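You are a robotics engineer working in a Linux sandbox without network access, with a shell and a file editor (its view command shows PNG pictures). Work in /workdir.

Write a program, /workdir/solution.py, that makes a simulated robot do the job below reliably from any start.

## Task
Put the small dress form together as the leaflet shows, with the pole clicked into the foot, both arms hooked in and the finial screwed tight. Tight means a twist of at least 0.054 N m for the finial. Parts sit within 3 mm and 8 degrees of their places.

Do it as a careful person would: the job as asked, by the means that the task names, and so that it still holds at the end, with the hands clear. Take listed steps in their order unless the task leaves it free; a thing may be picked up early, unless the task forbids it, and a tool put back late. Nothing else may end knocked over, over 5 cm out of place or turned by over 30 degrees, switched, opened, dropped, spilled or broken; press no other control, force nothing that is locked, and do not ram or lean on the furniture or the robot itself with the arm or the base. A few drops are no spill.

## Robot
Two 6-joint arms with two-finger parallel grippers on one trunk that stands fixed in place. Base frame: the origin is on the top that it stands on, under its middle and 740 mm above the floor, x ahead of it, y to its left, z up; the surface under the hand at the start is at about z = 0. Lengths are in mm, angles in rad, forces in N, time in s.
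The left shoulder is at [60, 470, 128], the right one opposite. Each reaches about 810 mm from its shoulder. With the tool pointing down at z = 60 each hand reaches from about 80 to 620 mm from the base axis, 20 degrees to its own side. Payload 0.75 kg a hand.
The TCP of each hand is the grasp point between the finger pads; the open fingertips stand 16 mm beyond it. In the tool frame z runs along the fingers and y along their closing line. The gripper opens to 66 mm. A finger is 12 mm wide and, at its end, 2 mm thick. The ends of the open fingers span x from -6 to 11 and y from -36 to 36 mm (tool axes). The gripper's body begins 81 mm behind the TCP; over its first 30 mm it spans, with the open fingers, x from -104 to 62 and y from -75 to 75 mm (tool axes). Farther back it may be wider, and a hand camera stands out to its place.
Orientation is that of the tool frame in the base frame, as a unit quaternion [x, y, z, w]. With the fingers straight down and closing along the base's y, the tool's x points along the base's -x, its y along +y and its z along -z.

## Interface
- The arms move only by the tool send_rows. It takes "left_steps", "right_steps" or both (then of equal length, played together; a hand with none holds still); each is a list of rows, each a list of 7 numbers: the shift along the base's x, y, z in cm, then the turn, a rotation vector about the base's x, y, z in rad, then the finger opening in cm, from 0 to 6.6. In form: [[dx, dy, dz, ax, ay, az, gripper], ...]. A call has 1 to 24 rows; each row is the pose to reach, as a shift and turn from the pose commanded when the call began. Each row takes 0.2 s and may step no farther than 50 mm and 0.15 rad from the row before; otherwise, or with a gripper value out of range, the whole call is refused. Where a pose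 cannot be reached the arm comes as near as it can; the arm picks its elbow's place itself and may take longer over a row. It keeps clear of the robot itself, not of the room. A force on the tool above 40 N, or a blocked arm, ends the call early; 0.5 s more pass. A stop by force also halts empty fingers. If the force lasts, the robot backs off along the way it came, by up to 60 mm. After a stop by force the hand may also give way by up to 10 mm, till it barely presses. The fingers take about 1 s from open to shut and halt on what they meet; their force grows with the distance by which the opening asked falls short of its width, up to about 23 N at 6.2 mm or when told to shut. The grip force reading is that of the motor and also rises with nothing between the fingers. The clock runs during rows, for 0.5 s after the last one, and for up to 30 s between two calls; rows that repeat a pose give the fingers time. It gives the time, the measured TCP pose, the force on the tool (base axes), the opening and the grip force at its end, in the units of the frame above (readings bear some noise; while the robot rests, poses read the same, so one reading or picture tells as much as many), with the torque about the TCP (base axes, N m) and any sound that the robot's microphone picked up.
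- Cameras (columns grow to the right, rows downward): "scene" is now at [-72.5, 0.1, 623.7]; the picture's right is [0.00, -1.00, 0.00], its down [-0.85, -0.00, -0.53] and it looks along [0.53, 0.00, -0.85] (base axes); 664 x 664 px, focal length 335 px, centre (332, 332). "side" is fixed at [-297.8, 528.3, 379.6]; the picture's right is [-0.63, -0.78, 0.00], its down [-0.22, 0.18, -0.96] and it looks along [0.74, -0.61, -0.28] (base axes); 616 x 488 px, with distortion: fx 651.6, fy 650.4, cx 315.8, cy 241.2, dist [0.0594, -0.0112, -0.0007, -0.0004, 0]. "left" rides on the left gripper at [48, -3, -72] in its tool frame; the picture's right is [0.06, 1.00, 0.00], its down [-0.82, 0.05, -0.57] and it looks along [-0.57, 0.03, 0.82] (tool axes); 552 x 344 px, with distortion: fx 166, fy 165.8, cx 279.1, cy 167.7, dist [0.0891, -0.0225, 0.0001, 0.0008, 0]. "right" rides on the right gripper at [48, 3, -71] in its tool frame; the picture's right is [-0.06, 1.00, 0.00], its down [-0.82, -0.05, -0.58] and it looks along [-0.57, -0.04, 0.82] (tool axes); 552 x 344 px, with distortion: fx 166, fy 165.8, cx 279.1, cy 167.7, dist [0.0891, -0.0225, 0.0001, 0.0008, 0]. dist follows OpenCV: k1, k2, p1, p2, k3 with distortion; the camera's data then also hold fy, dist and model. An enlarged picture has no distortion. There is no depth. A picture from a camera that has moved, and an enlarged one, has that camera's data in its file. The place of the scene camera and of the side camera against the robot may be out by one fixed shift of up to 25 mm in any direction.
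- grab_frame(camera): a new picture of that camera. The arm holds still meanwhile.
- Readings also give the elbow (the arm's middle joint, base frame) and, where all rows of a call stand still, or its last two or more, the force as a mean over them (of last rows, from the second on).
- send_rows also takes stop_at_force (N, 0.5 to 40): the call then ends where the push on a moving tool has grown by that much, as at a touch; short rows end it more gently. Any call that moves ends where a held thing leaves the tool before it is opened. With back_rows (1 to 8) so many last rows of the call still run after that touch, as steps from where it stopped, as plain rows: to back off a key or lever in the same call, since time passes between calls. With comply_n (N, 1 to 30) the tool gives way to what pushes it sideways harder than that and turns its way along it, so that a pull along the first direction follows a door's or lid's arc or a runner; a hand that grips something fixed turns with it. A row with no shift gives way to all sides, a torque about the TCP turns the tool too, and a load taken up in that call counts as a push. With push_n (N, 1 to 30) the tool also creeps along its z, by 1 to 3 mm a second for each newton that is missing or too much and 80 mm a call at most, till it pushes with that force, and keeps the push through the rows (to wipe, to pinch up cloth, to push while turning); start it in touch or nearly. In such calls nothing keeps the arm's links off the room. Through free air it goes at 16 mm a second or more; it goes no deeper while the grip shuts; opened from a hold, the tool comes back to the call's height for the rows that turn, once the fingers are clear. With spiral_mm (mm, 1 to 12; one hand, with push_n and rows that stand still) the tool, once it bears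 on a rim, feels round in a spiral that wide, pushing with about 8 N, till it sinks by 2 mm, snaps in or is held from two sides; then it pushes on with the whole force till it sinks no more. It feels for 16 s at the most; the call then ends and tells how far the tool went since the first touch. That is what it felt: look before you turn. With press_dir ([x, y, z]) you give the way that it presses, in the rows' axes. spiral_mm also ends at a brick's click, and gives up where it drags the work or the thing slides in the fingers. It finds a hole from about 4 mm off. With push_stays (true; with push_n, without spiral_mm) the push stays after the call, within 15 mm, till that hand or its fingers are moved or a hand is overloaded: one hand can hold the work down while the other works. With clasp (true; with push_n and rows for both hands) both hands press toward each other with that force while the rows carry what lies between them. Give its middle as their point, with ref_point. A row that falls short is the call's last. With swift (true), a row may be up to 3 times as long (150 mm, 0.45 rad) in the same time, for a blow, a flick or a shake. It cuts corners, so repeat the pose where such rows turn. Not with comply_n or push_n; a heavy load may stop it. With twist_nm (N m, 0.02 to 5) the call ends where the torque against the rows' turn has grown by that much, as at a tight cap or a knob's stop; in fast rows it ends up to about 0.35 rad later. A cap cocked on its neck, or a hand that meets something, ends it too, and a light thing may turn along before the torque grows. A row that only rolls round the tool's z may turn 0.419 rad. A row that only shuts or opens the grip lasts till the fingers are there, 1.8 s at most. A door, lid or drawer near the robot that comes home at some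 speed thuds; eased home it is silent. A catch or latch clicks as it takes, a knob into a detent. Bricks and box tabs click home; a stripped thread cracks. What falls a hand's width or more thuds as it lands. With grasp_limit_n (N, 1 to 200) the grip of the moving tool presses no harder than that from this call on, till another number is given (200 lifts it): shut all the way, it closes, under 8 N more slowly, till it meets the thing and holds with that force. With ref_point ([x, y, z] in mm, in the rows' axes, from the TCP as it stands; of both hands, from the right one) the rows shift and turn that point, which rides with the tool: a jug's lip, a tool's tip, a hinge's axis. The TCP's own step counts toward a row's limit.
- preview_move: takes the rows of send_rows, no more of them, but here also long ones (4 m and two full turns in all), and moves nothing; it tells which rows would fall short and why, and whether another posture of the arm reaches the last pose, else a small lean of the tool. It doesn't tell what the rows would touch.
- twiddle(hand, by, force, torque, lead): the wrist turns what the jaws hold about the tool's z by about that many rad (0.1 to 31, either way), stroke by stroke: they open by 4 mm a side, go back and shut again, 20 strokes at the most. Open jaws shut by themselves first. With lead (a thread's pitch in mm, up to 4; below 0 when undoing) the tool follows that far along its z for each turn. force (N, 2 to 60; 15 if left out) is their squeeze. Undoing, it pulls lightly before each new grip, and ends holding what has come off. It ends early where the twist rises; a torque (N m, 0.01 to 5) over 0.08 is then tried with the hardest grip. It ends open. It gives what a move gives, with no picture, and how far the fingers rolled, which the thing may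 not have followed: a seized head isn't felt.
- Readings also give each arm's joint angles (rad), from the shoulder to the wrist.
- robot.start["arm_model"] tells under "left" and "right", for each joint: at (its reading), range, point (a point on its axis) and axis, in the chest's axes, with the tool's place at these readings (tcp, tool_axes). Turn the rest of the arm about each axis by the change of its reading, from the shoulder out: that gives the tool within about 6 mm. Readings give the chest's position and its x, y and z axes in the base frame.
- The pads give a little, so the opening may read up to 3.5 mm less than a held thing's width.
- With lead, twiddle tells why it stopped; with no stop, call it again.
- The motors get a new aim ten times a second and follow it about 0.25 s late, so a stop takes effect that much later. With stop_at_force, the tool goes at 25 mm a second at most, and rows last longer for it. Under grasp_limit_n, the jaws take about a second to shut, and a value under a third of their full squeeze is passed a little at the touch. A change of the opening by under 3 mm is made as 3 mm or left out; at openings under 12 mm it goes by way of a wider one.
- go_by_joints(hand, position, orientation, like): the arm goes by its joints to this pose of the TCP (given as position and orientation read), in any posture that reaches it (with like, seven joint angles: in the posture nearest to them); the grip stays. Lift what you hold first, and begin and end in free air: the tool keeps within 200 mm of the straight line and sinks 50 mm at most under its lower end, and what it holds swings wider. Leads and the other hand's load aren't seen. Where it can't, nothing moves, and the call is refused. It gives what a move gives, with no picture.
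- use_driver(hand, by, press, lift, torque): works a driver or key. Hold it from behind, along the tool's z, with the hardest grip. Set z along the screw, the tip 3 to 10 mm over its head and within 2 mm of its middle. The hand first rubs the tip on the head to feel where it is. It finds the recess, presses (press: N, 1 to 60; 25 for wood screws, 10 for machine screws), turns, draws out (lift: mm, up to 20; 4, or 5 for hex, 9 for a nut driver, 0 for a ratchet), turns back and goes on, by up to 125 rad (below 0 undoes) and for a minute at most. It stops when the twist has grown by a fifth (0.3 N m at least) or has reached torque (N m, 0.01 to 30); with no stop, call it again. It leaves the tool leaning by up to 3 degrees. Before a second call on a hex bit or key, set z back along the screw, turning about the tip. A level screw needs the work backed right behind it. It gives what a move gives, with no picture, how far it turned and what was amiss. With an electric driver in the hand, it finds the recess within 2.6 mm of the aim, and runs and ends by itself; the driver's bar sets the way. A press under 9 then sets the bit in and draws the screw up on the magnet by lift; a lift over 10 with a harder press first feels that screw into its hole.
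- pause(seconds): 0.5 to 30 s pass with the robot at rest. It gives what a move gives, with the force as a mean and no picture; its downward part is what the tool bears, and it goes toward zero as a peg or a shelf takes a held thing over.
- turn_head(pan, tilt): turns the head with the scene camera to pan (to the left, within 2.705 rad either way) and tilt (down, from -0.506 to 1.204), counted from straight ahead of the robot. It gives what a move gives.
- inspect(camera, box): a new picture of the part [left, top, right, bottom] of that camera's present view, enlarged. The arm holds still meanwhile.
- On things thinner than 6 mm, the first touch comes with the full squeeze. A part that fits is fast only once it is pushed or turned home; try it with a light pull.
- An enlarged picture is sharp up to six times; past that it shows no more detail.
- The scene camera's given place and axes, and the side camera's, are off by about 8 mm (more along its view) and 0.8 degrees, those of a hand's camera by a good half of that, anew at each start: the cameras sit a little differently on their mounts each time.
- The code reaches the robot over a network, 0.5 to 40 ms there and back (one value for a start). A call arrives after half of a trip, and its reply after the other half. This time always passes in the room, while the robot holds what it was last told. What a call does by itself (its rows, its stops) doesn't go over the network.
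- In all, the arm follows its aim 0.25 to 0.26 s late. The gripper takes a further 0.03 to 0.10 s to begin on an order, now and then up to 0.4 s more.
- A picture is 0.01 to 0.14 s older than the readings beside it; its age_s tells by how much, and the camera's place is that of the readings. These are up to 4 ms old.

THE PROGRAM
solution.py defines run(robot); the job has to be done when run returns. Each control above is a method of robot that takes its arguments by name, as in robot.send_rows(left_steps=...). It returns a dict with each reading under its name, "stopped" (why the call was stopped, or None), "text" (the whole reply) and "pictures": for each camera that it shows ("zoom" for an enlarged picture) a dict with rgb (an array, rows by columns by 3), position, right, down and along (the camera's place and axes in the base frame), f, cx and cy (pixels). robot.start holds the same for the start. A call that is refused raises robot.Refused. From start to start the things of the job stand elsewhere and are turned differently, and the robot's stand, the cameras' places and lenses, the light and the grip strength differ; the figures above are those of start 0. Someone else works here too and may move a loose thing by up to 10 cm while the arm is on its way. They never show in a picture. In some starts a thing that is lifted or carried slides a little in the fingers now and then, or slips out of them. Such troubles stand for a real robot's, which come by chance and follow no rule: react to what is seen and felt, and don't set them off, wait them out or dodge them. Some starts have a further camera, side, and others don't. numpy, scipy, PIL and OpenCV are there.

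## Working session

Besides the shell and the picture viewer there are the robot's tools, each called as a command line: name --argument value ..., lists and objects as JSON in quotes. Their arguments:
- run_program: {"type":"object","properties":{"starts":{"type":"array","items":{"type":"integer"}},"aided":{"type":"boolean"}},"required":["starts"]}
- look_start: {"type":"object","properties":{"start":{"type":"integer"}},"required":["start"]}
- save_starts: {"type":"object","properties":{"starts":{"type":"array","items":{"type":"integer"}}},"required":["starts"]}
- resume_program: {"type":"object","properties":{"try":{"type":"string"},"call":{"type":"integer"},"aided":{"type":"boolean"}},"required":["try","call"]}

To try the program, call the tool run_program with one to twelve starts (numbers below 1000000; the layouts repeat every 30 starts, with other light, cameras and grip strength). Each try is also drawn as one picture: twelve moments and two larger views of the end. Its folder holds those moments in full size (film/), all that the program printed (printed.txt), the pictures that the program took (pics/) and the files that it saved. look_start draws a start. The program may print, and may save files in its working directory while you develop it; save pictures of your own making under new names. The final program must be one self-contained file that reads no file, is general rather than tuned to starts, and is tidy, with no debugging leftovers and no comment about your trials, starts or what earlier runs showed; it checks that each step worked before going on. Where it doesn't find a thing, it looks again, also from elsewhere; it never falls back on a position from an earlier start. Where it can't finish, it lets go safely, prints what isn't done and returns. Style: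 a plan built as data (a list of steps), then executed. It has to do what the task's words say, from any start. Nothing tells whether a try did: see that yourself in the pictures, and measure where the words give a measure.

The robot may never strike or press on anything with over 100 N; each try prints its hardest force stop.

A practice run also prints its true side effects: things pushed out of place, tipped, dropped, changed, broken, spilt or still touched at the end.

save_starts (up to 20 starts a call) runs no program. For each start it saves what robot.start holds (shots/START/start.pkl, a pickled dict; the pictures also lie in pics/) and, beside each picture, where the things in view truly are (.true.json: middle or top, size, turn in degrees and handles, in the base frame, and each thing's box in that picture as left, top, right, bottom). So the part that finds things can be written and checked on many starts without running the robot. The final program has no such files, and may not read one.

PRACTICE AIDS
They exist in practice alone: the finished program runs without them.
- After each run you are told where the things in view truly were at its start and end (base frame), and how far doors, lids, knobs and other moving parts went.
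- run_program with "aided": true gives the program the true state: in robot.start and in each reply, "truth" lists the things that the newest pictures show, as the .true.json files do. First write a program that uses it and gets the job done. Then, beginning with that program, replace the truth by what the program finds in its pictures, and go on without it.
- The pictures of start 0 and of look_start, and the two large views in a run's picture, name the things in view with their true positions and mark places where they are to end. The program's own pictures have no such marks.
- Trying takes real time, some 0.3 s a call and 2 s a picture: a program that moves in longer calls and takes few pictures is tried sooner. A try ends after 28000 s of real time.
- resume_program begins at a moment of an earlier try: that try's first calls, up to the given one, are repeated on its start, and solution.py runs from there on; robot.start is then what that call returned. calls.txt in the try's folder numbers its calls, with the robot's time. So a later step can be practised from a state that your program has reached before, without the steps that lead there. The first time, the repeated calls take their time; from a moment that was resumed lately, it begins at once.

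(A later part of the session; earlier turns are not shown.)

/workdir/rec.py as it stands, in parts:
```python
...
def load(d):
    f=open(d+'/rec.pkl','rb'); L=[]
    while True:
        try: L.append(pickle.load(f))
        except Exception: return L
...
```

View /workdir/m1.png

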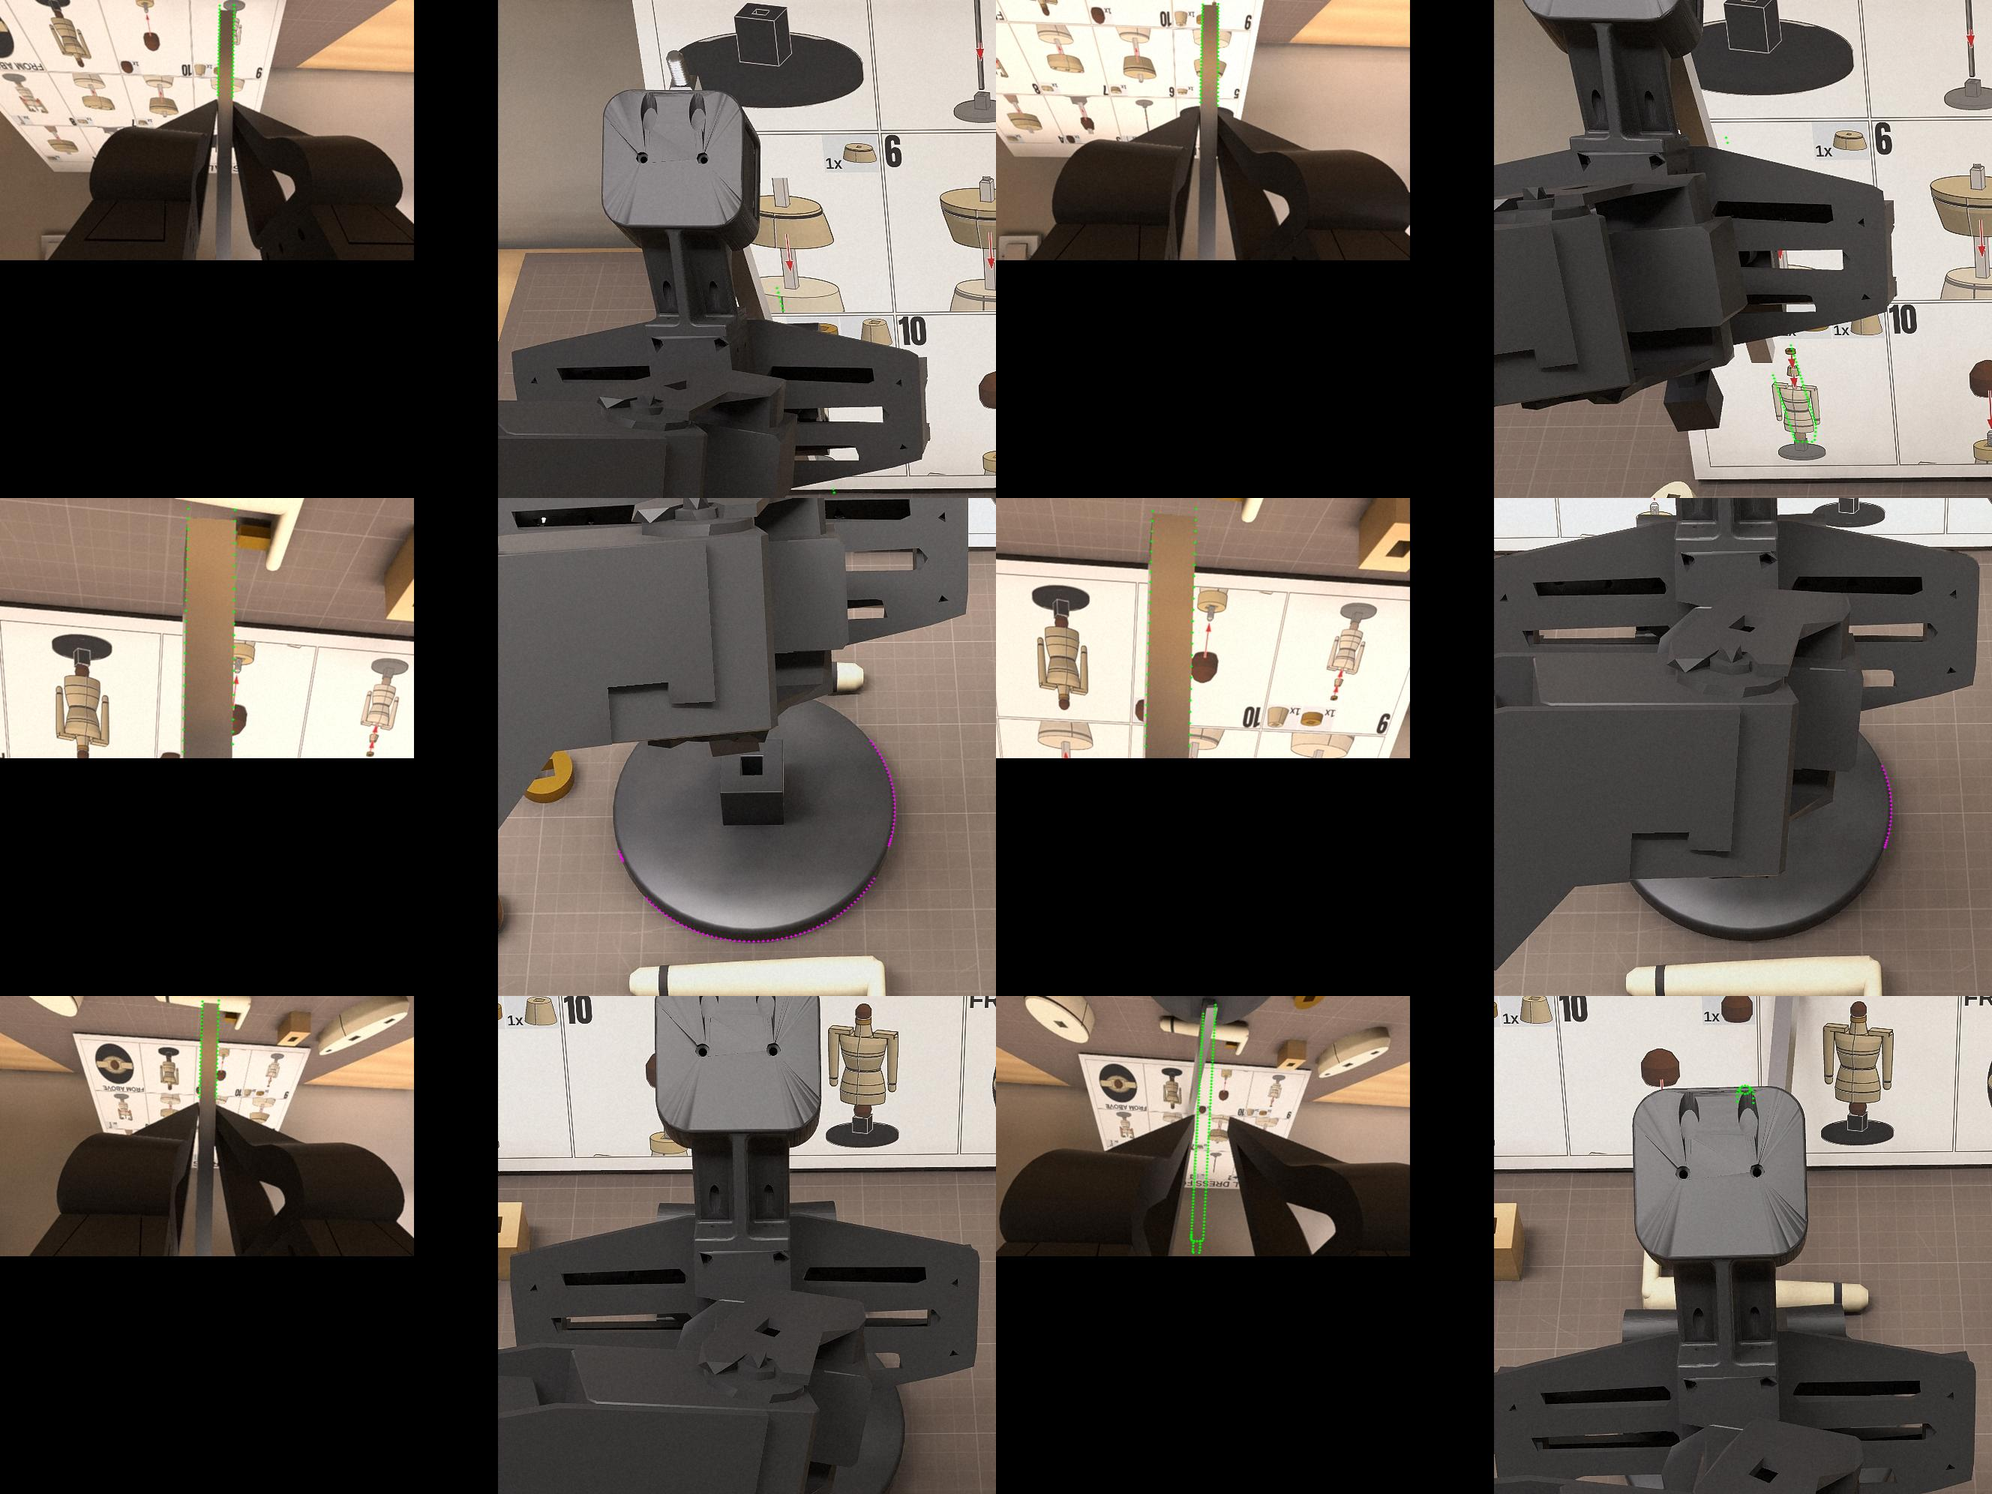

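```bash
cd /workdir && cat > lg.sh <<'E'
#!/bin/bash
# lg.sh RUN_start from to : the log between two plan steps
sed 's/\[f\([0-9]*\)\]/<\1>/g' runs/$1/printed.txt | awk -v a="===== $2 " -v b="===== $(( ${3:-$2} + 1 )) " 'index($0,b){p=0} index($0,a){p=1} p' | grep -v "^\[('" | cut -c1-${4:-200}
E
chmod +x lg.sh; ./lg.sh 031_start5 4 7; ./lg.sh 031_start5 10 | head -70
```

```text
===== 4 set the pole into the foot call 73 cpu 48 real 250
plan pole [('left', 'goal', 9, [0.0, -0.82, -0.57])]
spot pole 0.81 [0.8, 0.2, -0.8, -0.0, 0.1, 0.0] [2.3, -0.5, 0.0]
<1>spot pole 0.88 [0.5, 0.1, 0.2, 0.0, -0.3, -0.0] [0.9, -0.3, 0.0]
<2>take pole opening 8.4 9.0
regard pole 0.87 [2.0, -2.1, -71.9, -1.5, -1.6, -0.0] [0.8, -0.8, 0.0]
<3>regard pole 0.62 [0.1, -0.5, 1.6, 0.1, 0.5, 0.0] [-1.0, -0.3, -0.0]
<4>plan pole [('left', 'goal', 9, [0.02, -0.81, -0.59])]
regard pole 0.43 [-0.5, 0.9, 24.0, -1.3, -0.1, -0.0] [0.3, -0.1, 0.0]
regard foot 0.89 [0.1, -0.0, -0.1, -0.0, 0.1, 0.3] [0.3, -0.1, 0.0]
<5>set the pole into the foot: the pole is not in the hand as it was
TROUBLE in set the pole into the foot call 105
STATE t105 call 105
regard pole 0.47 [2.1, 0.4, 28.1, 0.1, -0.2, 0.0] [-1.8, 0.2, -0.0]
<6>the pole is not in the hand as it was
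sink -17 [-1.0, 0.1, -15.2, -0.3, 0.1, 0.1] [0.0, -4.2, 6.0]
board [-0.0, -0.0, 0.0, 0.0, 0.0, -0.0]
form 0 0.9 [-0.0, -0.0, -0.1, 0.1, -0.1, -0.1]
STRAY wooden stem
standing pole 0.27 [1.0, -0.4, 0.0, 3.6, 3.3, -0.0]
standing pole 0.29 [2.6, 2.7, -0.0, 1.0, 3.9, 0.0]
found 1 pole 0.91 [-166.4, -124.1, 14.9] 89.38
found 3 wooden stem 0.91 [-140.2, -97.7, 22.6] 102.74
plan pole [('left', 'goal', 9, [-0.0, -0.91, -0.42])]
spot pole 0.9 [0.7, -0.1, -1.7, -0.7, 1.1, -0.2] [-0.6, 0.7, 1.4]
<7>spot pole 0.89 [0.1, 0.1, -0.4, 0.3, -0.5, 0.1] [-0.4, 1.9, 2.1]
<8>take pole opening 8.5 9.0
regard pole 0.9 [1.0, -1.5, -1.5, -0.7, 1.4, 0.1] [-0.8, -0.3, 1.4]
<9>regard pole 0.84 [0.9, 1.7, -1.1, 0.1, -0.1, -0.0] [0.1, -0.1, -1.2]
regard foot 0.89 [-0.1, -0.1, -0.1, -0.0, -0.0, 0.5] [0.1, -0.1, -1.2]
<10>line up 0 [-1.5, -3.8, -5.0] 0.55
regard pole 0.87 [0.7, 0.0, 2.0, -0.0, -0.0, -0.0] [-0.6, -0.7, -2.2]
regard foot 0.92 [0.0, -0.0, -0.1, -0.0, -0.1, -0.3] [-0.6, -0.7, -2.2]
<11>line up 1 [-0.3, -0.4, -6.3] 0.57
regard pole 0.85 [-0.3, 0.2, -0.2, 0.0, 0.1, -0.0] [-0.3, -0.8, -2.1]
regard foot 0.89 [0.1, -0.0, -0.1, -0.0, 0.0, 0.1] [-0.3, -0.8, -2.1]
<12>sink 20 [-0.5, 0.2, 22.9, 0.0, -0.2, -0.4] [-3.1, 0.9, 3.0]
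sink -3 [0.4, -2.0, 1.6, -0.3, -0.2, -0.1] [-0.4, -0.1, 7.6]
regard pole 0.88 [-2.6, 2.2, 0.9, 1.4, 0.4, -0.0] [1.5, -0.3, -0.0]
<13>press 8 {'comply_n': 2} None None [-3.9, 5.4, 11.5] [1.3, 11.8, 127.1]
press 11 {'comply_n': 2} None None [-5.5, 10.0, 14.1] [1.3, 11.1, 126.7]
press 14 {'comply_n': 2} None None [-6.3, 10.4, 17.9] [1.8, 10.3, 126.7]
HEARD snap
press 17 {'comply_n': 2} None snap [-5.0, 7.0, 18.7] [1.0, 8.2, 118.3]
sits pole 0.76 [-0.7, -0.1, 1.0, 0.1, -0.1, -0.0]
<14>STATE p5 call 215
===== 5 click the pole home call 215 cpu 95 real 524
STATE p6 call 215
===== 6 slide on the stem call 215 cpu 95 real 524
form 0 0.84 [0.6, -0.1, -0.1, 0.0, -0.1, -0.5]
plan wooden stem [('right', 'goal', 32, [0.01, 0.91, -0.42])]
spot wooden stem 0.84 [0.3, -0.2, 0.4, -0.5, -1.3, -0.3] [-0.6, 0.9, 0.7]
<15>spot wooden stem 0.94 [-0.3, 0.3, 0.0, -0.4, 0.7, -0.1] [-0.7, 0.7, 0.5]
<16>take wooden stem opening 30.6 32.0
regard wooden stem 0.96 [1.2, -0.2, 1.2, -1.6, -0.2, 0.3] [-0.4, 0.7, -0.1]
<17>regard wooden stem 0.98 [0.1, -0.6, 0.5, -0.2, -0.1, 9.2] [0.7, 0.5, -0.3]
regard pole 0.76 [-0.9, -0.0, -0.0, 0.0, -0.0, -0.0] [0.7, 0.5, -0.3]
<18>line up 0 [-1.1, 1.2, -14.6] 0.35
regard wooden stem 0.99 [-0.3, -0.1, 0.1, -0.1, 0.0, 0.4] [1.1, 0.7, -0.4]
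regard pole 0.8 [-0.2, 0.1, -0.0, 0.0, -0.0, -0.0] [1.1, 0.7, -0.4]
<19>slide on the stem: the wooden stem has slid in the fingers
TROUBLE in slide on the stem call 249
STATE t249 call 249
regard wooden stem 0.98 [0.9, -0.1, -0.8, 0.0, -0.0, 0.1] [0.2, 0.6, 0.4]
<20>board [-0.1, 0.2, 0.0, 0.0, 0.0, -0.0]
form 0 0.84 [1.0, 0.0, -0.1, 0.0, -0.1, -0.1]
plan wooden stem [('right', 'goal', 32, [0.18, 0.89, -0.42])]
regard wooden stem 0.94 [0.8, -0.6, 2.1, -1.5, -6.7, -1.9] [0.8, 0.5, -0.4]
regard pole 0.76 [-0.8, 0.0, -0.0, 0.0, -0.0, -0.0] [0.8, 0.5, -0.4]
<21>line up 0 [-1.7, 0.3, -16.2] 0.23
regard wooden stem 0.95 [0.1, 0.1, -0.2, 0.1, -0.1, 0.3] [0.7, 0.7, -0.2]
regard pole 0.75 [0.1, -0.0, -0.0, -0.0, -0.0, -0.0] [0.7, 0.7, -0.2]
<22>sink 181 [0.2, -0.2, 181.2, 0.0, 0.2, -0.2] [3.3, 1.2, 6.5]
sink -6 [-0.1, 1.9, -1.0, 0.6, 0.0, -0.1] [-1.3, -0.5, 8.9]
regard wooden stem 0.93 [0.4, -2.0, 2.0, -1.0, -1.6, 1.0] [0.5, 0.7, -0.3]
<23>sits wooden stem 0.97 [0.5, 0.2, -0.1, 0.2, -0.1, 2.8]
<24>STATE p7 call 305
===== 7 slide on the hip block call 305 cpu 101 real 626
form 0 0.87 [0.9, 0.2, -0.1, 0.0, -0.1, 0.3]
plan hip block [('left', 'goal', 58, [-0.0, -0.82, -0.57])]
spot hip block 0.89 [0.1, -0.1, 0.3, -0.0, 0.1, -0.0] [0.6, 0.7, -1.1]
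<25>spot hip block 0.93 [0.2, 0.3, -0.0, -0.1, 0.3, 0.1] [0.5, 0.8, -1.0]
<26>take hip block opening 56.3 58.0
regard hip block 0.97 [-0.7, -0.7, 0.4, 0.0, -0.0, -0.3] [0.7, 0.7, -0.4]
<27>regard hip block 0.6 [-0.4, 4.9, 3.6, 2.0, -0.2, 7.3] [2.2, 3.1, -0.2]
regard pole 0.64 [-2.5, -0.1, -0.0, 0.0, -0.0, -0.0] [2.2, 3.1, -0.2]
<28>line up 0 [-2.1, -4.3, -17.0] 0.28
regard hip block 0.76 [0.0, 2.5, 0.3, 0.6, 0.0, -4.1] [1.8, 0.6, -1.0]
regard pole 0.75 [-0.1, -0.0, -0.0, 0.0, -0.0, -0.0] [1.8, 0.6, -1.0]
<29>line up 1 [0.1, -2.5, -4.2] 0.33
regard hip block 0.92 [0.3, 0.9, -0.4, -0.2, 0.1, -3.0] [0.8, -0.2, -0.5]
regard pole 0.75 [1.6, -0.0, 0.0, -0.0, 0.0, -0.0] [0.8, -0.2, -0.5]
<30>line up 2 [1.5, -1.0, 1.5] 0.46
regard hip block 0.93 [0.0, -0.0, -0.4, 0.1, -0.0, -0.2] [0.7, -0.1, -0.1]
regard pole 0.69 [0.1, 0.0, 0.0, -0.0, 0.0, -0.0] [0.7, -0.1, -0.1]
<31>slide on the hip block: the hip block has slid in the fingers
TROUBLE in slide on the hip block call 344
STATE t344 call 344
regard hip block 0.92 [0.3, 0.3, -0.1, 0.0, 0.0, -0.0] [0.4, -0.5, -0.1]
<32>board [-0.1, 0.1, 0.0, 0.0, 0.0, -0.0]
form 0 0.87 [1.0, 0.1, -0.1, 0.0, -0.1, -0.0]
plan hip block [('left', 'goal', 55, [-0.0, -0.85, -0.53])]
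regard hip block 0.93 [-0.3, -0.1, 0.2, -0.1, 0.0, 0.0] [0.7, -0.3, -0.3]
regard pole 0.72 [-0.9, -0.1, -0.0, 0.0, -0.0, -0.0] [0.7, -0.3, -0.3]
<33>line up 0 [-1.0, 1.1, -10.5] 0.27
regard hip block 0.93 [0.1, 0.1, 0.0, 0.0, 0.0, 0.0] [0.7, -0.5, -0.3]
regard pole 0.69 [-0.1, -0.0, -0.0, -0.0, -0.0, -0.0] [0.7, -0.5, -0.3]
<34>sink 151 [-0.1, 0.2, 152.5, -0.2, -0.2, -0.1] [3.7, -2.9, 6.9]
sink -3 [0.0, 0.3, 0.8, -0.6, -0.0, 0.3] [2.8, -1.2, 6.3]
regard hip block 0.95 [0.1, 0.3, 0.8, 1.9, 0.1, -0.1] [0.5, -0.2, -0.8]
<35>sits hip block 0.93 [-0.2, 0.3, 1.0, 0.3, 0.1, 0.5]
<36>STATE p8 call 394
===== 10 slide on the shoulder block call 495 cpu 111 real 907
form 0 0.81 [0.8, 0.1, -0.1, 0.1, -0.1, -0.1]
plan shoulder block [('left', 'goal', 56, [-0.0, -0.57, -0.82])]
spot shoulder block 0.94 [-0.0, -0.3, 0.1, -0.2, 0.1, -0.1] [0.2, -0.2, -0.5]
<51>spot shoulder block 0.96 [0.1, -0.0, -0.0, 0.1, 0.1, -0.1] [0.2, -0.0, -0.5]
<52>take shoulder block opening 49.4 56.0
regard shoulder block 0.93 [-0.3, -0.4, 1.8, -0.1, -0.2, 0.1] [0.6, 0.2, -0.9]
<53>regard shoulder block 0.9 [-0.4, 0.1, -0.6, 0.1, 0.0, -0.1] [-0.2, 0.2, -0.3]
regard pole 0.82 [-3.3, -0.2, -0.0, -0.0, -0.0, -0.0] [-0.2, 0.2, -0.3]
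<54>line up 0 [-0.7, -1.7, -12.9] 0.48
regard shoulder block 0.88 [0.1, -0.0, -0.1, -0.0, -0.0, 0.0] [-0.3, 0.2, -0.3]
regard pole 0.8 [0.1, 0.2, 0.0, 0.0, 0.0, 0.0] [-0.3, 0.2, -0.3]
<55>sink 45 [0.7, -0.9, 58.5, -1.0, -0.8, -0.1] [12.7, -14.0, 20.4]
regard shoulder block 0.89 [-0.1, 0.0, -0.0, 0.9, 0.1, 0.0] [-0.2, 0.3, -0.3]
regard pole 0.9 [-0.6, 0.0, -0.0, 0.0, -0.0, -0.0] [-0.2, 0.3, -0.3]
<56>line up 0 [-2.0, 0.3, -1.1] 0.93
regard shoulder block 0.88 [0.1, 0.1, -0.2, -0.0, -0.0, -0.0] [-0.3, 0.2, -0.1]
regard pole 0.92 [-0.6, -0.0, -0.0, 0.0, -0.0, -0.0] [-0.3, 0.2, -0.1]
<57>line up 1 [-1.6, -0.3, 0.3] 1.0
regard shoulder block 0.88 [-0.1, -0.2, 0.2, -0.1, -0.0, 0.0] [-0.2, 0.4, -0.4]
regard pole 0.92 [-0.5, -0.0, -0.0, 0.0, -0.0, -0.0] [-0.2, 0.4, -0.4]
<58>line up 2 [-1.4, 0.0, 0.3] 0.53
regard shoulder block 0.89 [0.1, 0.2, 0.0, -0.0, -0.0, 0.0] [-0.3, 0.1, -0.4]
regard pole 0.86 [-0.3, 0.1, -0.0, -0.0, -0.0, -0.0] [-0.3, 0.1, -0.4]
<59>sink 47 [1.8, -1.0, 58.6, -0.8, -0.6, 0.1] [15.4, -11.0, 22.6]
regard shoulder block 0.89 [-0.0, -0.0, -0.2, 0.7, 0.0, 0.0] [-0.3, 0.3, -0.1]
regard pole 0.84 [0.1, -0.1, -0.0, 0.0, 0.0, 0.0] [-0.3, 0.3, -0.1]
<60>line up 0 [-1.7, 0.1, 0.2] 0.37
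regard shoulder block 0.89 [0.1, -0.0, -0.3, 0.0, -0.1, -0.0] [-0.3, 0.3, 0.1]
regard pole 0.84 [-0.7, 0.0, -0.0, 0.0, -0.0, -0.0] [-0.3, 0.3, 0.1]
<61>line up 1 [-1.2, 0.1, -0.1] 0.34
regard shoulder block 0.88 [-0.3, -0.0, 0.2, -0.2, -0.0, 0.0] [-0.0, 0.3, -0.1]
regard pole 0.9 [-0.4, 0.0, -0.0, -0.0, -0.0, -0.0] [-0.0, 0.3, -0.1]
<62>sink 46 [2.5, -0.3, 58.4, -0.9, -0.6, 0.2] [9.9, -4.9, 14.7]
regard shoulder block 0.9 [0.1, 0.2, 0.0, 0.9, 0.1, 0.0] [-0.2, 0.2, -0.2]
regard pole 0.88 [0.1, -0.4, -0.0, -0.0, 0.0, 0.0] [-0.2, 0.2, -0.2]
<63>line up 0 [-2.5, -0.6, -1.3] 0.1
regard shoulder block 0.91 [0.1, -0.1, 0.0, 0.1, -0.1, -0.0] [-0.2, 0.3, -0.2]
regard pole 0.93 [-0.7, 0.0, -0.0, 0.0, -0.0, -0.0] [-0.2, 0.3, -0.2]
<64>sink 47 [1.3, -0.6, 58.7, -0.9, -0.5, -0.1] [10.8, -9.8, 16.6]
regard shoulder block 0.91 [0.0, 0.3, -0.2, 0.6, -0.0, 0.0] [-0.2, 0.1, -0.0]
regard pole 0.89 [-1.0, 0.0, -0.0, 0.0, -0.0, -0.0] [-0.2, 0.1, -0.0]
<65>line up 0 [-0.7, -0.5, -3.0] 0.46
regard shoulder block 0.88 [0.3, -0.2, 0.1, -0.1, -0.0, -0.0] [-0.5, 0.3, -0.1]
regard pole 0.87 [-0.1, -0.0, -0.0, -0.0, -0.0, -0.0] [-0.5, 0.3, -0.1]
<66>sink 46 [1.2, -0.3, 59.1, -1.2, -0.4, 0.0] [10.8, -5.7, 14.6]
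regard shoulder block 0.89 [-0.3, 0.3, 0.0, 1.1, 0.0, 0.0] [-0.2, 0.1, -0.2]
regard pole 0.9 [-0.2, -0.0, -0.0, -0.0, -0.0, -0.0] [-0.2, 0.1, -0.2]
<67>sink 47 [2.7, -0.4, 58.8, -0.9, -0.6, 0.2] [12.5, -7.9, 17.1]
regard shoulder block 0.92 [0.0, 0.1, 0.1, 0.8, 0.0, 0.0] [-0.3, 0.2, -0.3]
regard pole 0.9 [0.2, -0.1, 0.0, 0.0, 0.0, 0.0] [-0.3, 0.2, -0.3]
<68>line up 0 [-1.6, -0.1, -0.6] 0.53
regard shoulder block 0.91 [-0.2, -0.2, -0.1, 0.1, -0.0, -0.0] [-0.1, 0.4, -0.2]
regard pole 0.89 [-1.0, 0.0, -0.0, -0.0, -0.0, -0.0] [-0.1, 0.4, -0.2]
<69>sink 48 [4.1, -0.2, 58.8, -0.9, -0.6, 0.7] [9.0, -2.4, 11.5]
regard shoulder block 0.9 [-0.0, 0.3, 0.0, 0.7, 0.0, 0.0] [-0.1, 0.2, -0.3]
regard pole 0.88 [0.2, -0.1, 0.0, -0.0, 0.0, 0.0] [-0.1, 0.2, -0.3]
<70>line up 0 [-1.3, -0.8, 3.5] 0.49
regard shoulder block 0.91 [0.0, 0.0, -0.0, 0.1, -0.0, -0.0] [-0.1, 0.2, -0.3]
regard pole 0.9 [-0.1, -0.0, -0.0, 0.0, -0.0, -0.0] [-0.1, 0.2, -0.3]
<71>sink 48 [2.0, -1.5, 59.2, -1.2, -0.4, 0.3] [14.3, -9.6, 17.1]
slide on the shoulder block: the shoulder block does not go in
TROUBLE in slide on the shoulder block call 662
STATE t662 call 662
regard shoulder block 0.87 [-0.0, -0.0, 0.0, 0.7, 0.1, 0.0] [-0.1, 0.3, -0.4]
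<72>board [0.3, 0.2, 0.0, 0.0, 0.0, -0.0]
form 0 0.84 [7.5, 0.1, -0.0, 0.0, 0.1, -0.7]
plan shoulder block [('left', 'goal', 47, [-0.01, -0.66, -0.75])]
HEARD thud
STOPPED left stopped in row 18 (left hand): the held thing left the tool; the commanded pose is now the measured one [1.1, -2.5, 3.8] thud
```

```bash
cd /workdir && ./lg.sh 031_start2 10; ./lg.sh 031_start12 10;  ./lg.sh 031_start12 4
```

```text
===== 10 slide on the shoulder block call 345 cpu 59 real 640
form 0 0.84 [0.6, 0.0, -0.1, -0.0, -0.1, 0.1]
plan shoulder block [('left', 'goal', 56, [0.0, -0.82, -0.57])]
spot shoulder block 0.92 [0.3, 0.1, -0.2, 0.1, 0.1, -0.1] [0.2, 0.0, -0.5]
<37>spot shoulder block 0.88 [0.1, 0.3, -0.0, -0.0, 0.1, 0.6] [0.2, 0.7, -0.3]
<38>take shoulder block opening 49.4 56.0
regard shoulder block 0.92 [-0.3, -0.4, 0.1, 0.0, 0.0, -0.3] [-0.1, -0.2, 0.1]
<39>regard shoulder block 0.88 [0.2, 4.1, -5.5, 4.1, -0.3, -0.2] [-0.2, -0.4, -0.5]
regard pole 0.72 [-0.5, -0.3, -0.0, -0.1, 0.0, -0.0] [-0.2, -0.4, -0.5]
<40>line up 0 [0.6, -4.4, -5.9] 1.06
regard shoulder block 0.87 [-0.2, -0.3, -0.6, 0.1, 0.1, 0.1] [0.0, -0.0, 0.2]
regard pole 0.74 [0.1, -0.0, -0.0, -0.0, -0.0, 0.0] [0.0, -0.0, 0.2]
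<41>line up 1 [1.2, -0.1, -5.0] 0.52
regard shoulder block 0.85 [0.0, 0.3, 0.3, 0.0, -0.0, -0.2] [-0.0, -0.4, -0.1]
regard pole 0.75 [0.1, -0.1, 0.0, -0.0, 0.0, -0.0] [-0.0, -0.4, -0.1]
<42>slide on the shoulder block: the shoulder block has slid in the fingers
TROUBLE in slide on the shoulder block call 381
STATE t381 call 381
regard shoulder block 0.87 [-0.2, -0.0, -1.7, 0.1, 0.1, 0.2] [0.1, -0.3, 1.6]
<43>board [-0.1, 0.0, 0.0, 0.0, 0.0, 0.0]
form 0 0.85 [0.3, 0.2, -0.1, -0.0, -0.1, 0.0]
plan shoulder block [('left', 'goal', 46, [-0.01, -0.86, -0.51])]
regard shoulder block 0.85 [-0.2, 0.1, 1.5, 0.1, -0.1, -0.0] [0.4, -0.3, 0.1]
regard pole 0.79 [-0.7, -0.1, -0.0, -0.0, -0.0, -0.0] [0.4, -0.3, 0.1]
<44>line up 0 [-0.2, -0.6, -14.5] 0.43
regard shoulder block 0.85 [0.5, -0.1, 2.2, -0.1, -0.1, 0.1] [-0.1, -0.1, -2.0]
regard pole 0.71 [0.0, -0.2, -0.0, -0.1, 0.0, 0.0] [-0.1, -0.1, -2.0]
<45>line up 1 [-0.7, -0.1, -4.3] 0.49
regard shoulder block 0.85 [0.1, 0.6, -2.6, 0.2, 0.0, -0.1] [-0.3, -0.8, 0.4]
regard pole 0.75 [0.2, -0.2, 0.0, -0.0, 0.0, 0.0] [-0.3, -0.8, 0.4]
<46>sink 45 [-0.3, 0.9, 47.2, 0.3, -0.3, -0.2] [-1.0, -1.1, 2.9]
sink -3 [0.6, 0.2, 0.1, -0.5, -0.4, 0.2] [3.4, -1.0, 7.3]
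regard shoulder block 0.89 [-0.3, 0.0, 0.7, 2.0, 0.1, 0.2] [-0.0, -0.3, 0.1]
<47>sits shoulder block 0.82 [0.3, 0.3, -0.1, 0.2, -0.0, 0.2]
<48>STATE p11 call 432
===== 10 slide on the shoulder block call 406 cpu 96 real 817
form 0 0.81 [0.1, -0.1, -0.0, -0.0, 0.1, 0.3]
plan shoulder block [('left', 'goal', 56, [0.0, -0.71, -0.71])]
spot shoulder block 0.87 [-0.4, -0.2, 0.5, -0.1, 0.1, -0.0] [0.3, 0.2, -0.4]
<43>spot shoulder block 0.81 [-0.0, 0.2, -0.0, 0.0, 0.2, -0.0] [-0.1, 0.5, -0.9]
<44>take shoulder block opening 48.5 56.0
regard shoulder block 0.92 [0.0, -0.5, 0.6, 0.1, -0.1, 0.2] [-0.1, 0.3, 0.1]
<45>regard shoulder block 0.88 [-0.2, 2.3, -7.1, 2.0, 1.2, 0.3] [0.2, -0.5, 0.5]
regard pole 0.93 [0.2, 0.1, 0.0, 0.0, 0.0, 0.0] [0.2, -0.5, 0.5]
<46>line up 0 [2.1, -2.0, -4.9] 1.76
regard shoulder block 0.87 [0.2, -0.1, -0.3, 0.1, -0.0, -0.0] [0.1, -0.4, 0.9]
regard pole 0.94 [0.1, 0.1, 0.0, 0.0, 0.0, -0.0] [0.1, -0.4, 0.9]
<47>line up 1 [-1.7, 0.9, 0.7] 0.33
regard shoulder block 0.87 [-0.1, 0.0, 0.2, 0.0, 0.0, 0.0] [0.2, -0.4, 0.7]
regard pole 0.94 [0.1, 0.1, 0.0, 0.0, 0.0, -0.0] [0.2, -0.4, 0.7]
<48>slide on the shoulder block: the shoulder block has slid in the fingers
TROUBLE in slide on the shoulder block call 443
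STATE t443 call 443
regard shoulder block 0.89 [0.1, -0.2, -0.3, 0.0, -0.0, -0.0] [0.1, -0.2, 1.0]
<49>board [0.1, -0.1, 0.0, 0.0, 0.0, -0.0]
form 0 0.81 [-0.4, -0.2, -0.0, -0.0, 0.1, -0.0]
plan shoulder block [('left', 'goal', 45, [0.01, -0.73, -0.68])]
regard shoulder block 0.89 [-0.1, 0.4, 0.0, 0.2, -0.0, 0.0] [0.2, -0.5, 0.9]
regard pole 0.98 [0.6, 0.2, 0.0, 0.0, -0.0, 0.0] [0.2, -0.5, 0.9]
<50>line up 0 [1.7, 0.0, -12.2] 0.5
regard shoulder block 0.87 [-0.1, -0.3, 0.3, 0.0, 0.0, 0.0] [0.3, -0.2, 0.5]
regard pole 0.94 [-0.3, 0.1, 0.0, 0.0, -0.0, 0.0] [0.3, -0.2, 0.5]
<51>sink 50 [-0.2, -0.2, 47.6, -0.1, -0.1, 0.0] [6.5, -9.3, 5.1]
sink -3 [0.2, -0.8, -0.1, -0.5, 0.0, 0.0] [1.1, -0.8, 7.9]
regard shoulder block 0.86 [0.6, 0.1, -0.7, 0.4, 0.0, 0.0] [-0.3, -0.2, 1.2]
<52>sits shoulder block 0.83 [0.0, -0.4, 0.1, -0.1, -0.1, -0.0]
<53>STATE p11 call 487
===== 4 set the pole into the foot call 80 cpu 76 real 344
plan pole [('left', 'goal', 9, [0.01, -0.82, -0.58])]
spot pole 0.85 [0.7, 0.0, 0.2, 0.0, -0.3, 0.0] [1.5, -0.2, 1.8]
<1>spot pole 0.88 [0.9, 0.2, -0.0, 0.1, -0.2, 0.0] [0.8, 0.0, 0.0]
<2>take pole opening 8.2 9.0
regard pole 0.76 [0.7, -0.8, -35.9, -1.3, -1.6, -0.0] [0.4, -0.5, 0.0]
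<3>plan pole [('left', 'goal', 9, [0.02, -0.8, -0.59])]
regard pole 0.74 [-0.9, 1.2, -4.3, 0.1, -0.1, 0.0] [0.5, 0.1, 0.0]
regard foot 0.92 [0.2, -0.1, -0.1, -0.0, 0.1, -0.1] [0.5, 0.1, 0.0]
<4>line up 0 [-0.0, -1.1, -7.1] 0.29
regard pole 0.77 [1.4, 0.0, -0.9, -0.0, -0.1, 0.0] [-0.7, 0.1, -0.0]
regard foot 0.92 [-0.1, 0.0, -0.1, -0.0, 0.1, -0.0] [-0.7, 0.1, -0.0]
<5>line up 1 [-1.1, 0.0, 1.5] 0.59
regard pole 0.76 [0.7, 0.0, -0.0, -0.0, -0.0, 0.0] [-1.3, 0.1, 0.0]
regard foot 0.92 [-0.1, -0.0, -0.1, -0.0, 0.0, -0.0] [-1.3, 0.1, 0.0]
<6>set the pole into the foot: the pole has slid in the fingers
TROUBLE in set the pole into the foot call 114
STATE t114 call 114
regard pole 0.78 [0.5, -0.7, 24.6, -0.1, -0.1, 0.0] [-1.4, -0.6, -0.0]
<7>board [0.1, -0.0, 0.0, 0.0, 0.0, -0.0]
form 0 0.89 [-0.1, 0.0, -0.0, 0.1, -0.1, -0.2]
plan pole [('left', 'goal', 9, [0.01, -0.81, -0.59])]
regard pole 0.91 [-0.9, 0.7, 0.6, 0.3, -0.1, 0.0] [-0.4, 0.1, -0.2]
regard foot 0.92 [-0.0, -0.1, -0.1, -0.0, -0.0, 0.2] [-0.4, 0.1, -0.2]
<8>line up 0 [2.0, -1.4, -10.3] 1.38
regard pole 0.87 [0.1, -0.2, 1.0, -0.0, -0.1, 0.0] [-0.4, 0.2, 0.3]
regard foot 0.91 [0.0, 0.0, -0.1, -0.0, -0.0, 0.3] [-0.4, 0.2, 0.3]
<9>line up 1 [-0.5, -1.1, -0.4] 0.32
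regard pole 0.89 [0.0, 0.1, 1.4, 0.0, -0.0, 0.0] [-0.4, -0.1, 0.3]
regard foot 0.91 [0.0, 0.0, -0.1, -0.1, 0.0, -0.5] [-0.4, -0.1, 0.3]
<10>sink 21 [-0.2, 0.7, 21.0, 0.2, 0.2, 0.0] [-2.3, 1.9, 2.9]
sink -3 [0.0, 1.0, -3.2, 0.0, -0.2, 0.1] [2.3, -0.6, 4.8]
regard pole 0.72 [0.3, -1.4, 1.4, -0.8, -0.5, -0.0] [-0.1, -0.1, 0.0]
<11>press 8 {'comply_n': 2} None None [-6.0, 8.1, 7.7] [0.3, -2.1, 95.2]
sits pole 0.86 [0.2, 0.2, 0.4, 1.3, -1.3, 0.0]
<12>STATE p5 call 163
```

```bash
cd /workdir && cat > t_slip.py <<'E'
# holds in a run: opening, finger force and the part's true place in the tool frame
from rec import *
import sys
from scipy.spatial.transform import Rotation as R
np.set_printoptions(precision=0,suppress=True,linewidth=220)
for d in sys.argv[1:]:
    L=load('runs/'+d); print('##',d); hold={}; clock=0
    for n,(c,k,r) in enumerate(L):
        if 'left_position' not in r: continue
        for s in('left','right'):
            st=k.get(s+'_steps')
            if not st: continue
            w,f=r[s+'_gripper_width'],r[s+'_finger_force']
            if st[-1][6]==0 and k.get('grasp_limit_n',200)==200 and (s in hold or 'grasp_limit_n' in k):
                h=hold.setdefault(s,dict(t=r['clock'],w=w,f=f,n=n,ev=[]))
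                if abs(w-h['w'])>0.5 or f<0.7*h['f'] or r.get('heard'): h['ev'].append((n,round(r['clock']-h['t']),len(st),w,f,int(r[s+'_position'][2]),r.get('heard') or '')); h['w']=w
                h.setdefault('w0',w)
            elif s in hold:
                h=hold.pop(s); print(s,'call',h['n'],'w',h['w0'],'f',h['f'],'held %d s'%(r['clock']-h['t']),h['ev'])
E
python3 t_slip.py 031_start{2,4,5,7,8,11,12,21} 029_start{1,2}
```

```text
## 031_start2
left call 93 w 8.2 f 33.2 held 37 s [(125, 36, 12, 8.2, 33.2, 94, 'snap')]
right call 152 w 30.0 f 33.2 held 40 s []
left call 209 w 56.0 f 32.4 held 40 s []
right call 266 w 49.3 f 32.9 held 27 s [(270, 8, 24, 47.2, 33.0, 299, '')]
right call 313 w 54.0 f 32.8 held 27 s []
left call 362 w 49.4 f 32.6 held 59 s [(367, 13, 24, 45.0, 32.9, 334, '')]
left call 455 w 41.5 f 33.1 held 32 s []
right call 471 w 12.7 f 33.1 held 39 s []
right call 532 w 41.8 f 32.9 held 22 s []
left call 548 w 12.6 f 32.9 held 58 s []
right call 634 w 27.1 f 32.4 held 24 s []
left call 680 w 25.4 f 33.1 held 28 s []
right call 736 w 25.9 f 33.4 held 17 s []
## 031_start4
left call 94 w 8.2 f 33.6 held 43 s []
right call 153 w 4.6 f 32.2 held 16 s [(158, 15, 12, 4.6, 33.2, 252, 'snap')]
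right call 179 w 30.2 f 33.5 held 38 s []
left call 238 w 56.3 f 33.2 held 37 s []
right call 293 w 48.7 f 33.3 held 32 s []
right call 345 w 54.0 f 33.0 held 26 s []
left call 393 w 49.1 f 32.9 held 28 s []
left call 439 w 41.8 f 33.2 held 30 s []
right call 455 w 14.3 f 33.2 held 25 s []
right call 496 w 41.6 f 32.8 held 23 s []
left call 514 w 12.8 f 32.5 held 31 s []
left call 559 w 27.1 f 33.2 held 24 s []
right call 605 w 25.8 f 33.4 held 25 s []
left call 653 w 25.6 f 32.9 held 21 s []
## 031_start5
left call 95 w 8.4 f 21.6 held 52 s []
left call 177 w 8.5 f 21.9 held 46 s [(210, 44, 12, 8.6, 21.4, 118, 'snap')]
right call 237 w 30.6 f 22.4 held 66 s []
left call 323 w 56.3 f 21.9 held 67 s [(328, 14, 24, 55.5, 20.3, 379, ''), (329, 16, 7, 54.1, 22.0, 295, '')]
right call 411 w 47.7 f 22.1 held 33 s []
right call 464 w 54.2 f 22.0 held 29 s []
left call 515 w 49.4 f 22.4 held 127 s [(667, 117, 24, 45.6, 21.2, 330, ''), (679, 124, 24, 0.0, 16.9, 303, 'thud')]
## 031_start7
left call 110 w 8.3 f 25.4 held 39 s [(136, 38, 12, 6.0, 25.2, 80, 'snap')]
right call 160 w 30.4 f 25.3 held 46 s []
left call 220 w 56.1 f 24.9 held 38 s []
right call 275 w 48.3 f 24.8 held 43 s []
right call 335 w 54.1 f 25.2 held 31 s []
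left call 386 w 49.0 f 24.8 held 26 s []
left call 432 w 41.6 f 25.0 held 32 s []
right call 449 w 12.9 f 25.0 held 27 s []
right call 494 w 41.9 f 25.2 held 23 s []
left call 509 w 13.8 f 25.0 held 37 s []
left call 553 w 27.1 f 25.1 held 25 s []
right call 597 w 25.5 f 25.4 held 18 s []
right call 637 w 26.0 f 24.9 held 23 s []
## 031_start8
left call 95 w 8.3 f 24.9 held 27 s [(114, 25, 3, 8.5, 25.2, 101, 'snap')]
right call 145 w 30.4 f 25.0 held 41 s []
left call 208 w 56.3 f 25.0 held 35 s []
right call 263 w 49.3 f 24.8 held 33 s []
right call 320 w 54.2 f 25.6 held 35 s []
left call 375 w 48.8 f 24.6 held 27 s []
left call 426 w 41.9 f 25.0 held 28 s []
right call 443 w 15.0 f 24.8 held 161 s []
## 031_start11
left call 98 w 8.2 f 31.7 held 63 s []
## 031_start12
left call 98 w 8.2 f 33.3 held 58 s []
right call 184 w 4.5 f 32.7 held 7 s [(186, 6, 12, 4.8, 33.3, 260, 'snap')]
right call 207 w 30.0 f 32.6 held 44 s []
left call 266 w 56.5 f 32.8 held 42 s []
right call 326 w 50.5 f 32.4 held 34 s [(330, 8, 24, 49.0, 27.4, 313, '')]
right call 375 w 54.0 f 33.5 held 27 s []
left call 423 w 48.5 f 32.6 held 57 s [(427, 8, 24, 44.0, 32.5, 219, '')]
left call 503 w 41.8 f 33.1 held 29 s []
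right call 518 w 14.0 f 33.1 held 22 s []
right call 561 w 41.8 f 32.4 held 24 s []
left call 578 w 13.8 f 32.6 held 31 s []
left call 622 w 26.8 f 33.2 held 23 s []
left call 669 w 25.8 f 32.5 held 28 s []
right call 715 w 25.8 f 33.2 held 16 s []
## 031_start21
left call 89 w 8.2 f 32.9 held 46 s []
left call 151 w 4.7 f 32.4 held 17 s []
right call 187 w 4.7 f 32.8 held 4 s [(188, 3, 12, 4.3, 32.9, 260, 'snap')]
right call 212 w 30.0 f 32.8 held 41 s []
left call 274 w 56.6 f 32.7 held 37 s []
right call 327 w 48.8 f 33.0 held 19 s []
left call 356 w 49.5 f 33.0 held 41 s []
right call 412 w 53.8 f 32.9 held 36 s []
left call 465 w 48.4 f 32.7 held 24 s []
left call 513 w 41.7 f 33.1 held 27 s []
right call 545 w 16.8 f 32.9 held 23 s []
left call 558 w 17.9 f 32.8 held 25 s []
left call 605 w 41.7 f 32.6 held 25 s []
right call 621 w 12.9 f 32.4 held 36 s []
left call 674 w 26.9 f 32.9 held 25 s []
right call 716 w 25.7 f 33.3 held 50 s []
left call 801 w 25.7 f 32.7 held 20 s []
## 029_start1
left call 90 w 8.1 f 32.1 held 37 s [(120, 36, 12, 6.2, 32.5, 85, 'snap')]
right call 144 w 30.2 f 32.4 held 44 s []
left call 203 w 56.6 f 32.2 held 45 s []
right call 261 w 49.0 f 32.2 held 31 s []
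right call 311 w 54.3 f 31.9 held 33 s []
left call 357 w 49.3 f 31.9 held 31 s []
left call 410 w 41.7 f 32.5 held 30 s []
right call 426 w 12.9 f 32.2 held 39 s []
right call 482 w 41.7 f 31.5 held 21 s []
left call 495 w 13.4 f 31.9 held 74 s []
right call 574 w 27.4 f 31.7 held 24 s []
left call 620 w 25.5 f 32.0 held 25 s []
left call 681 w 25.8 f 31.5 held 18 s []
## 029_start2
```

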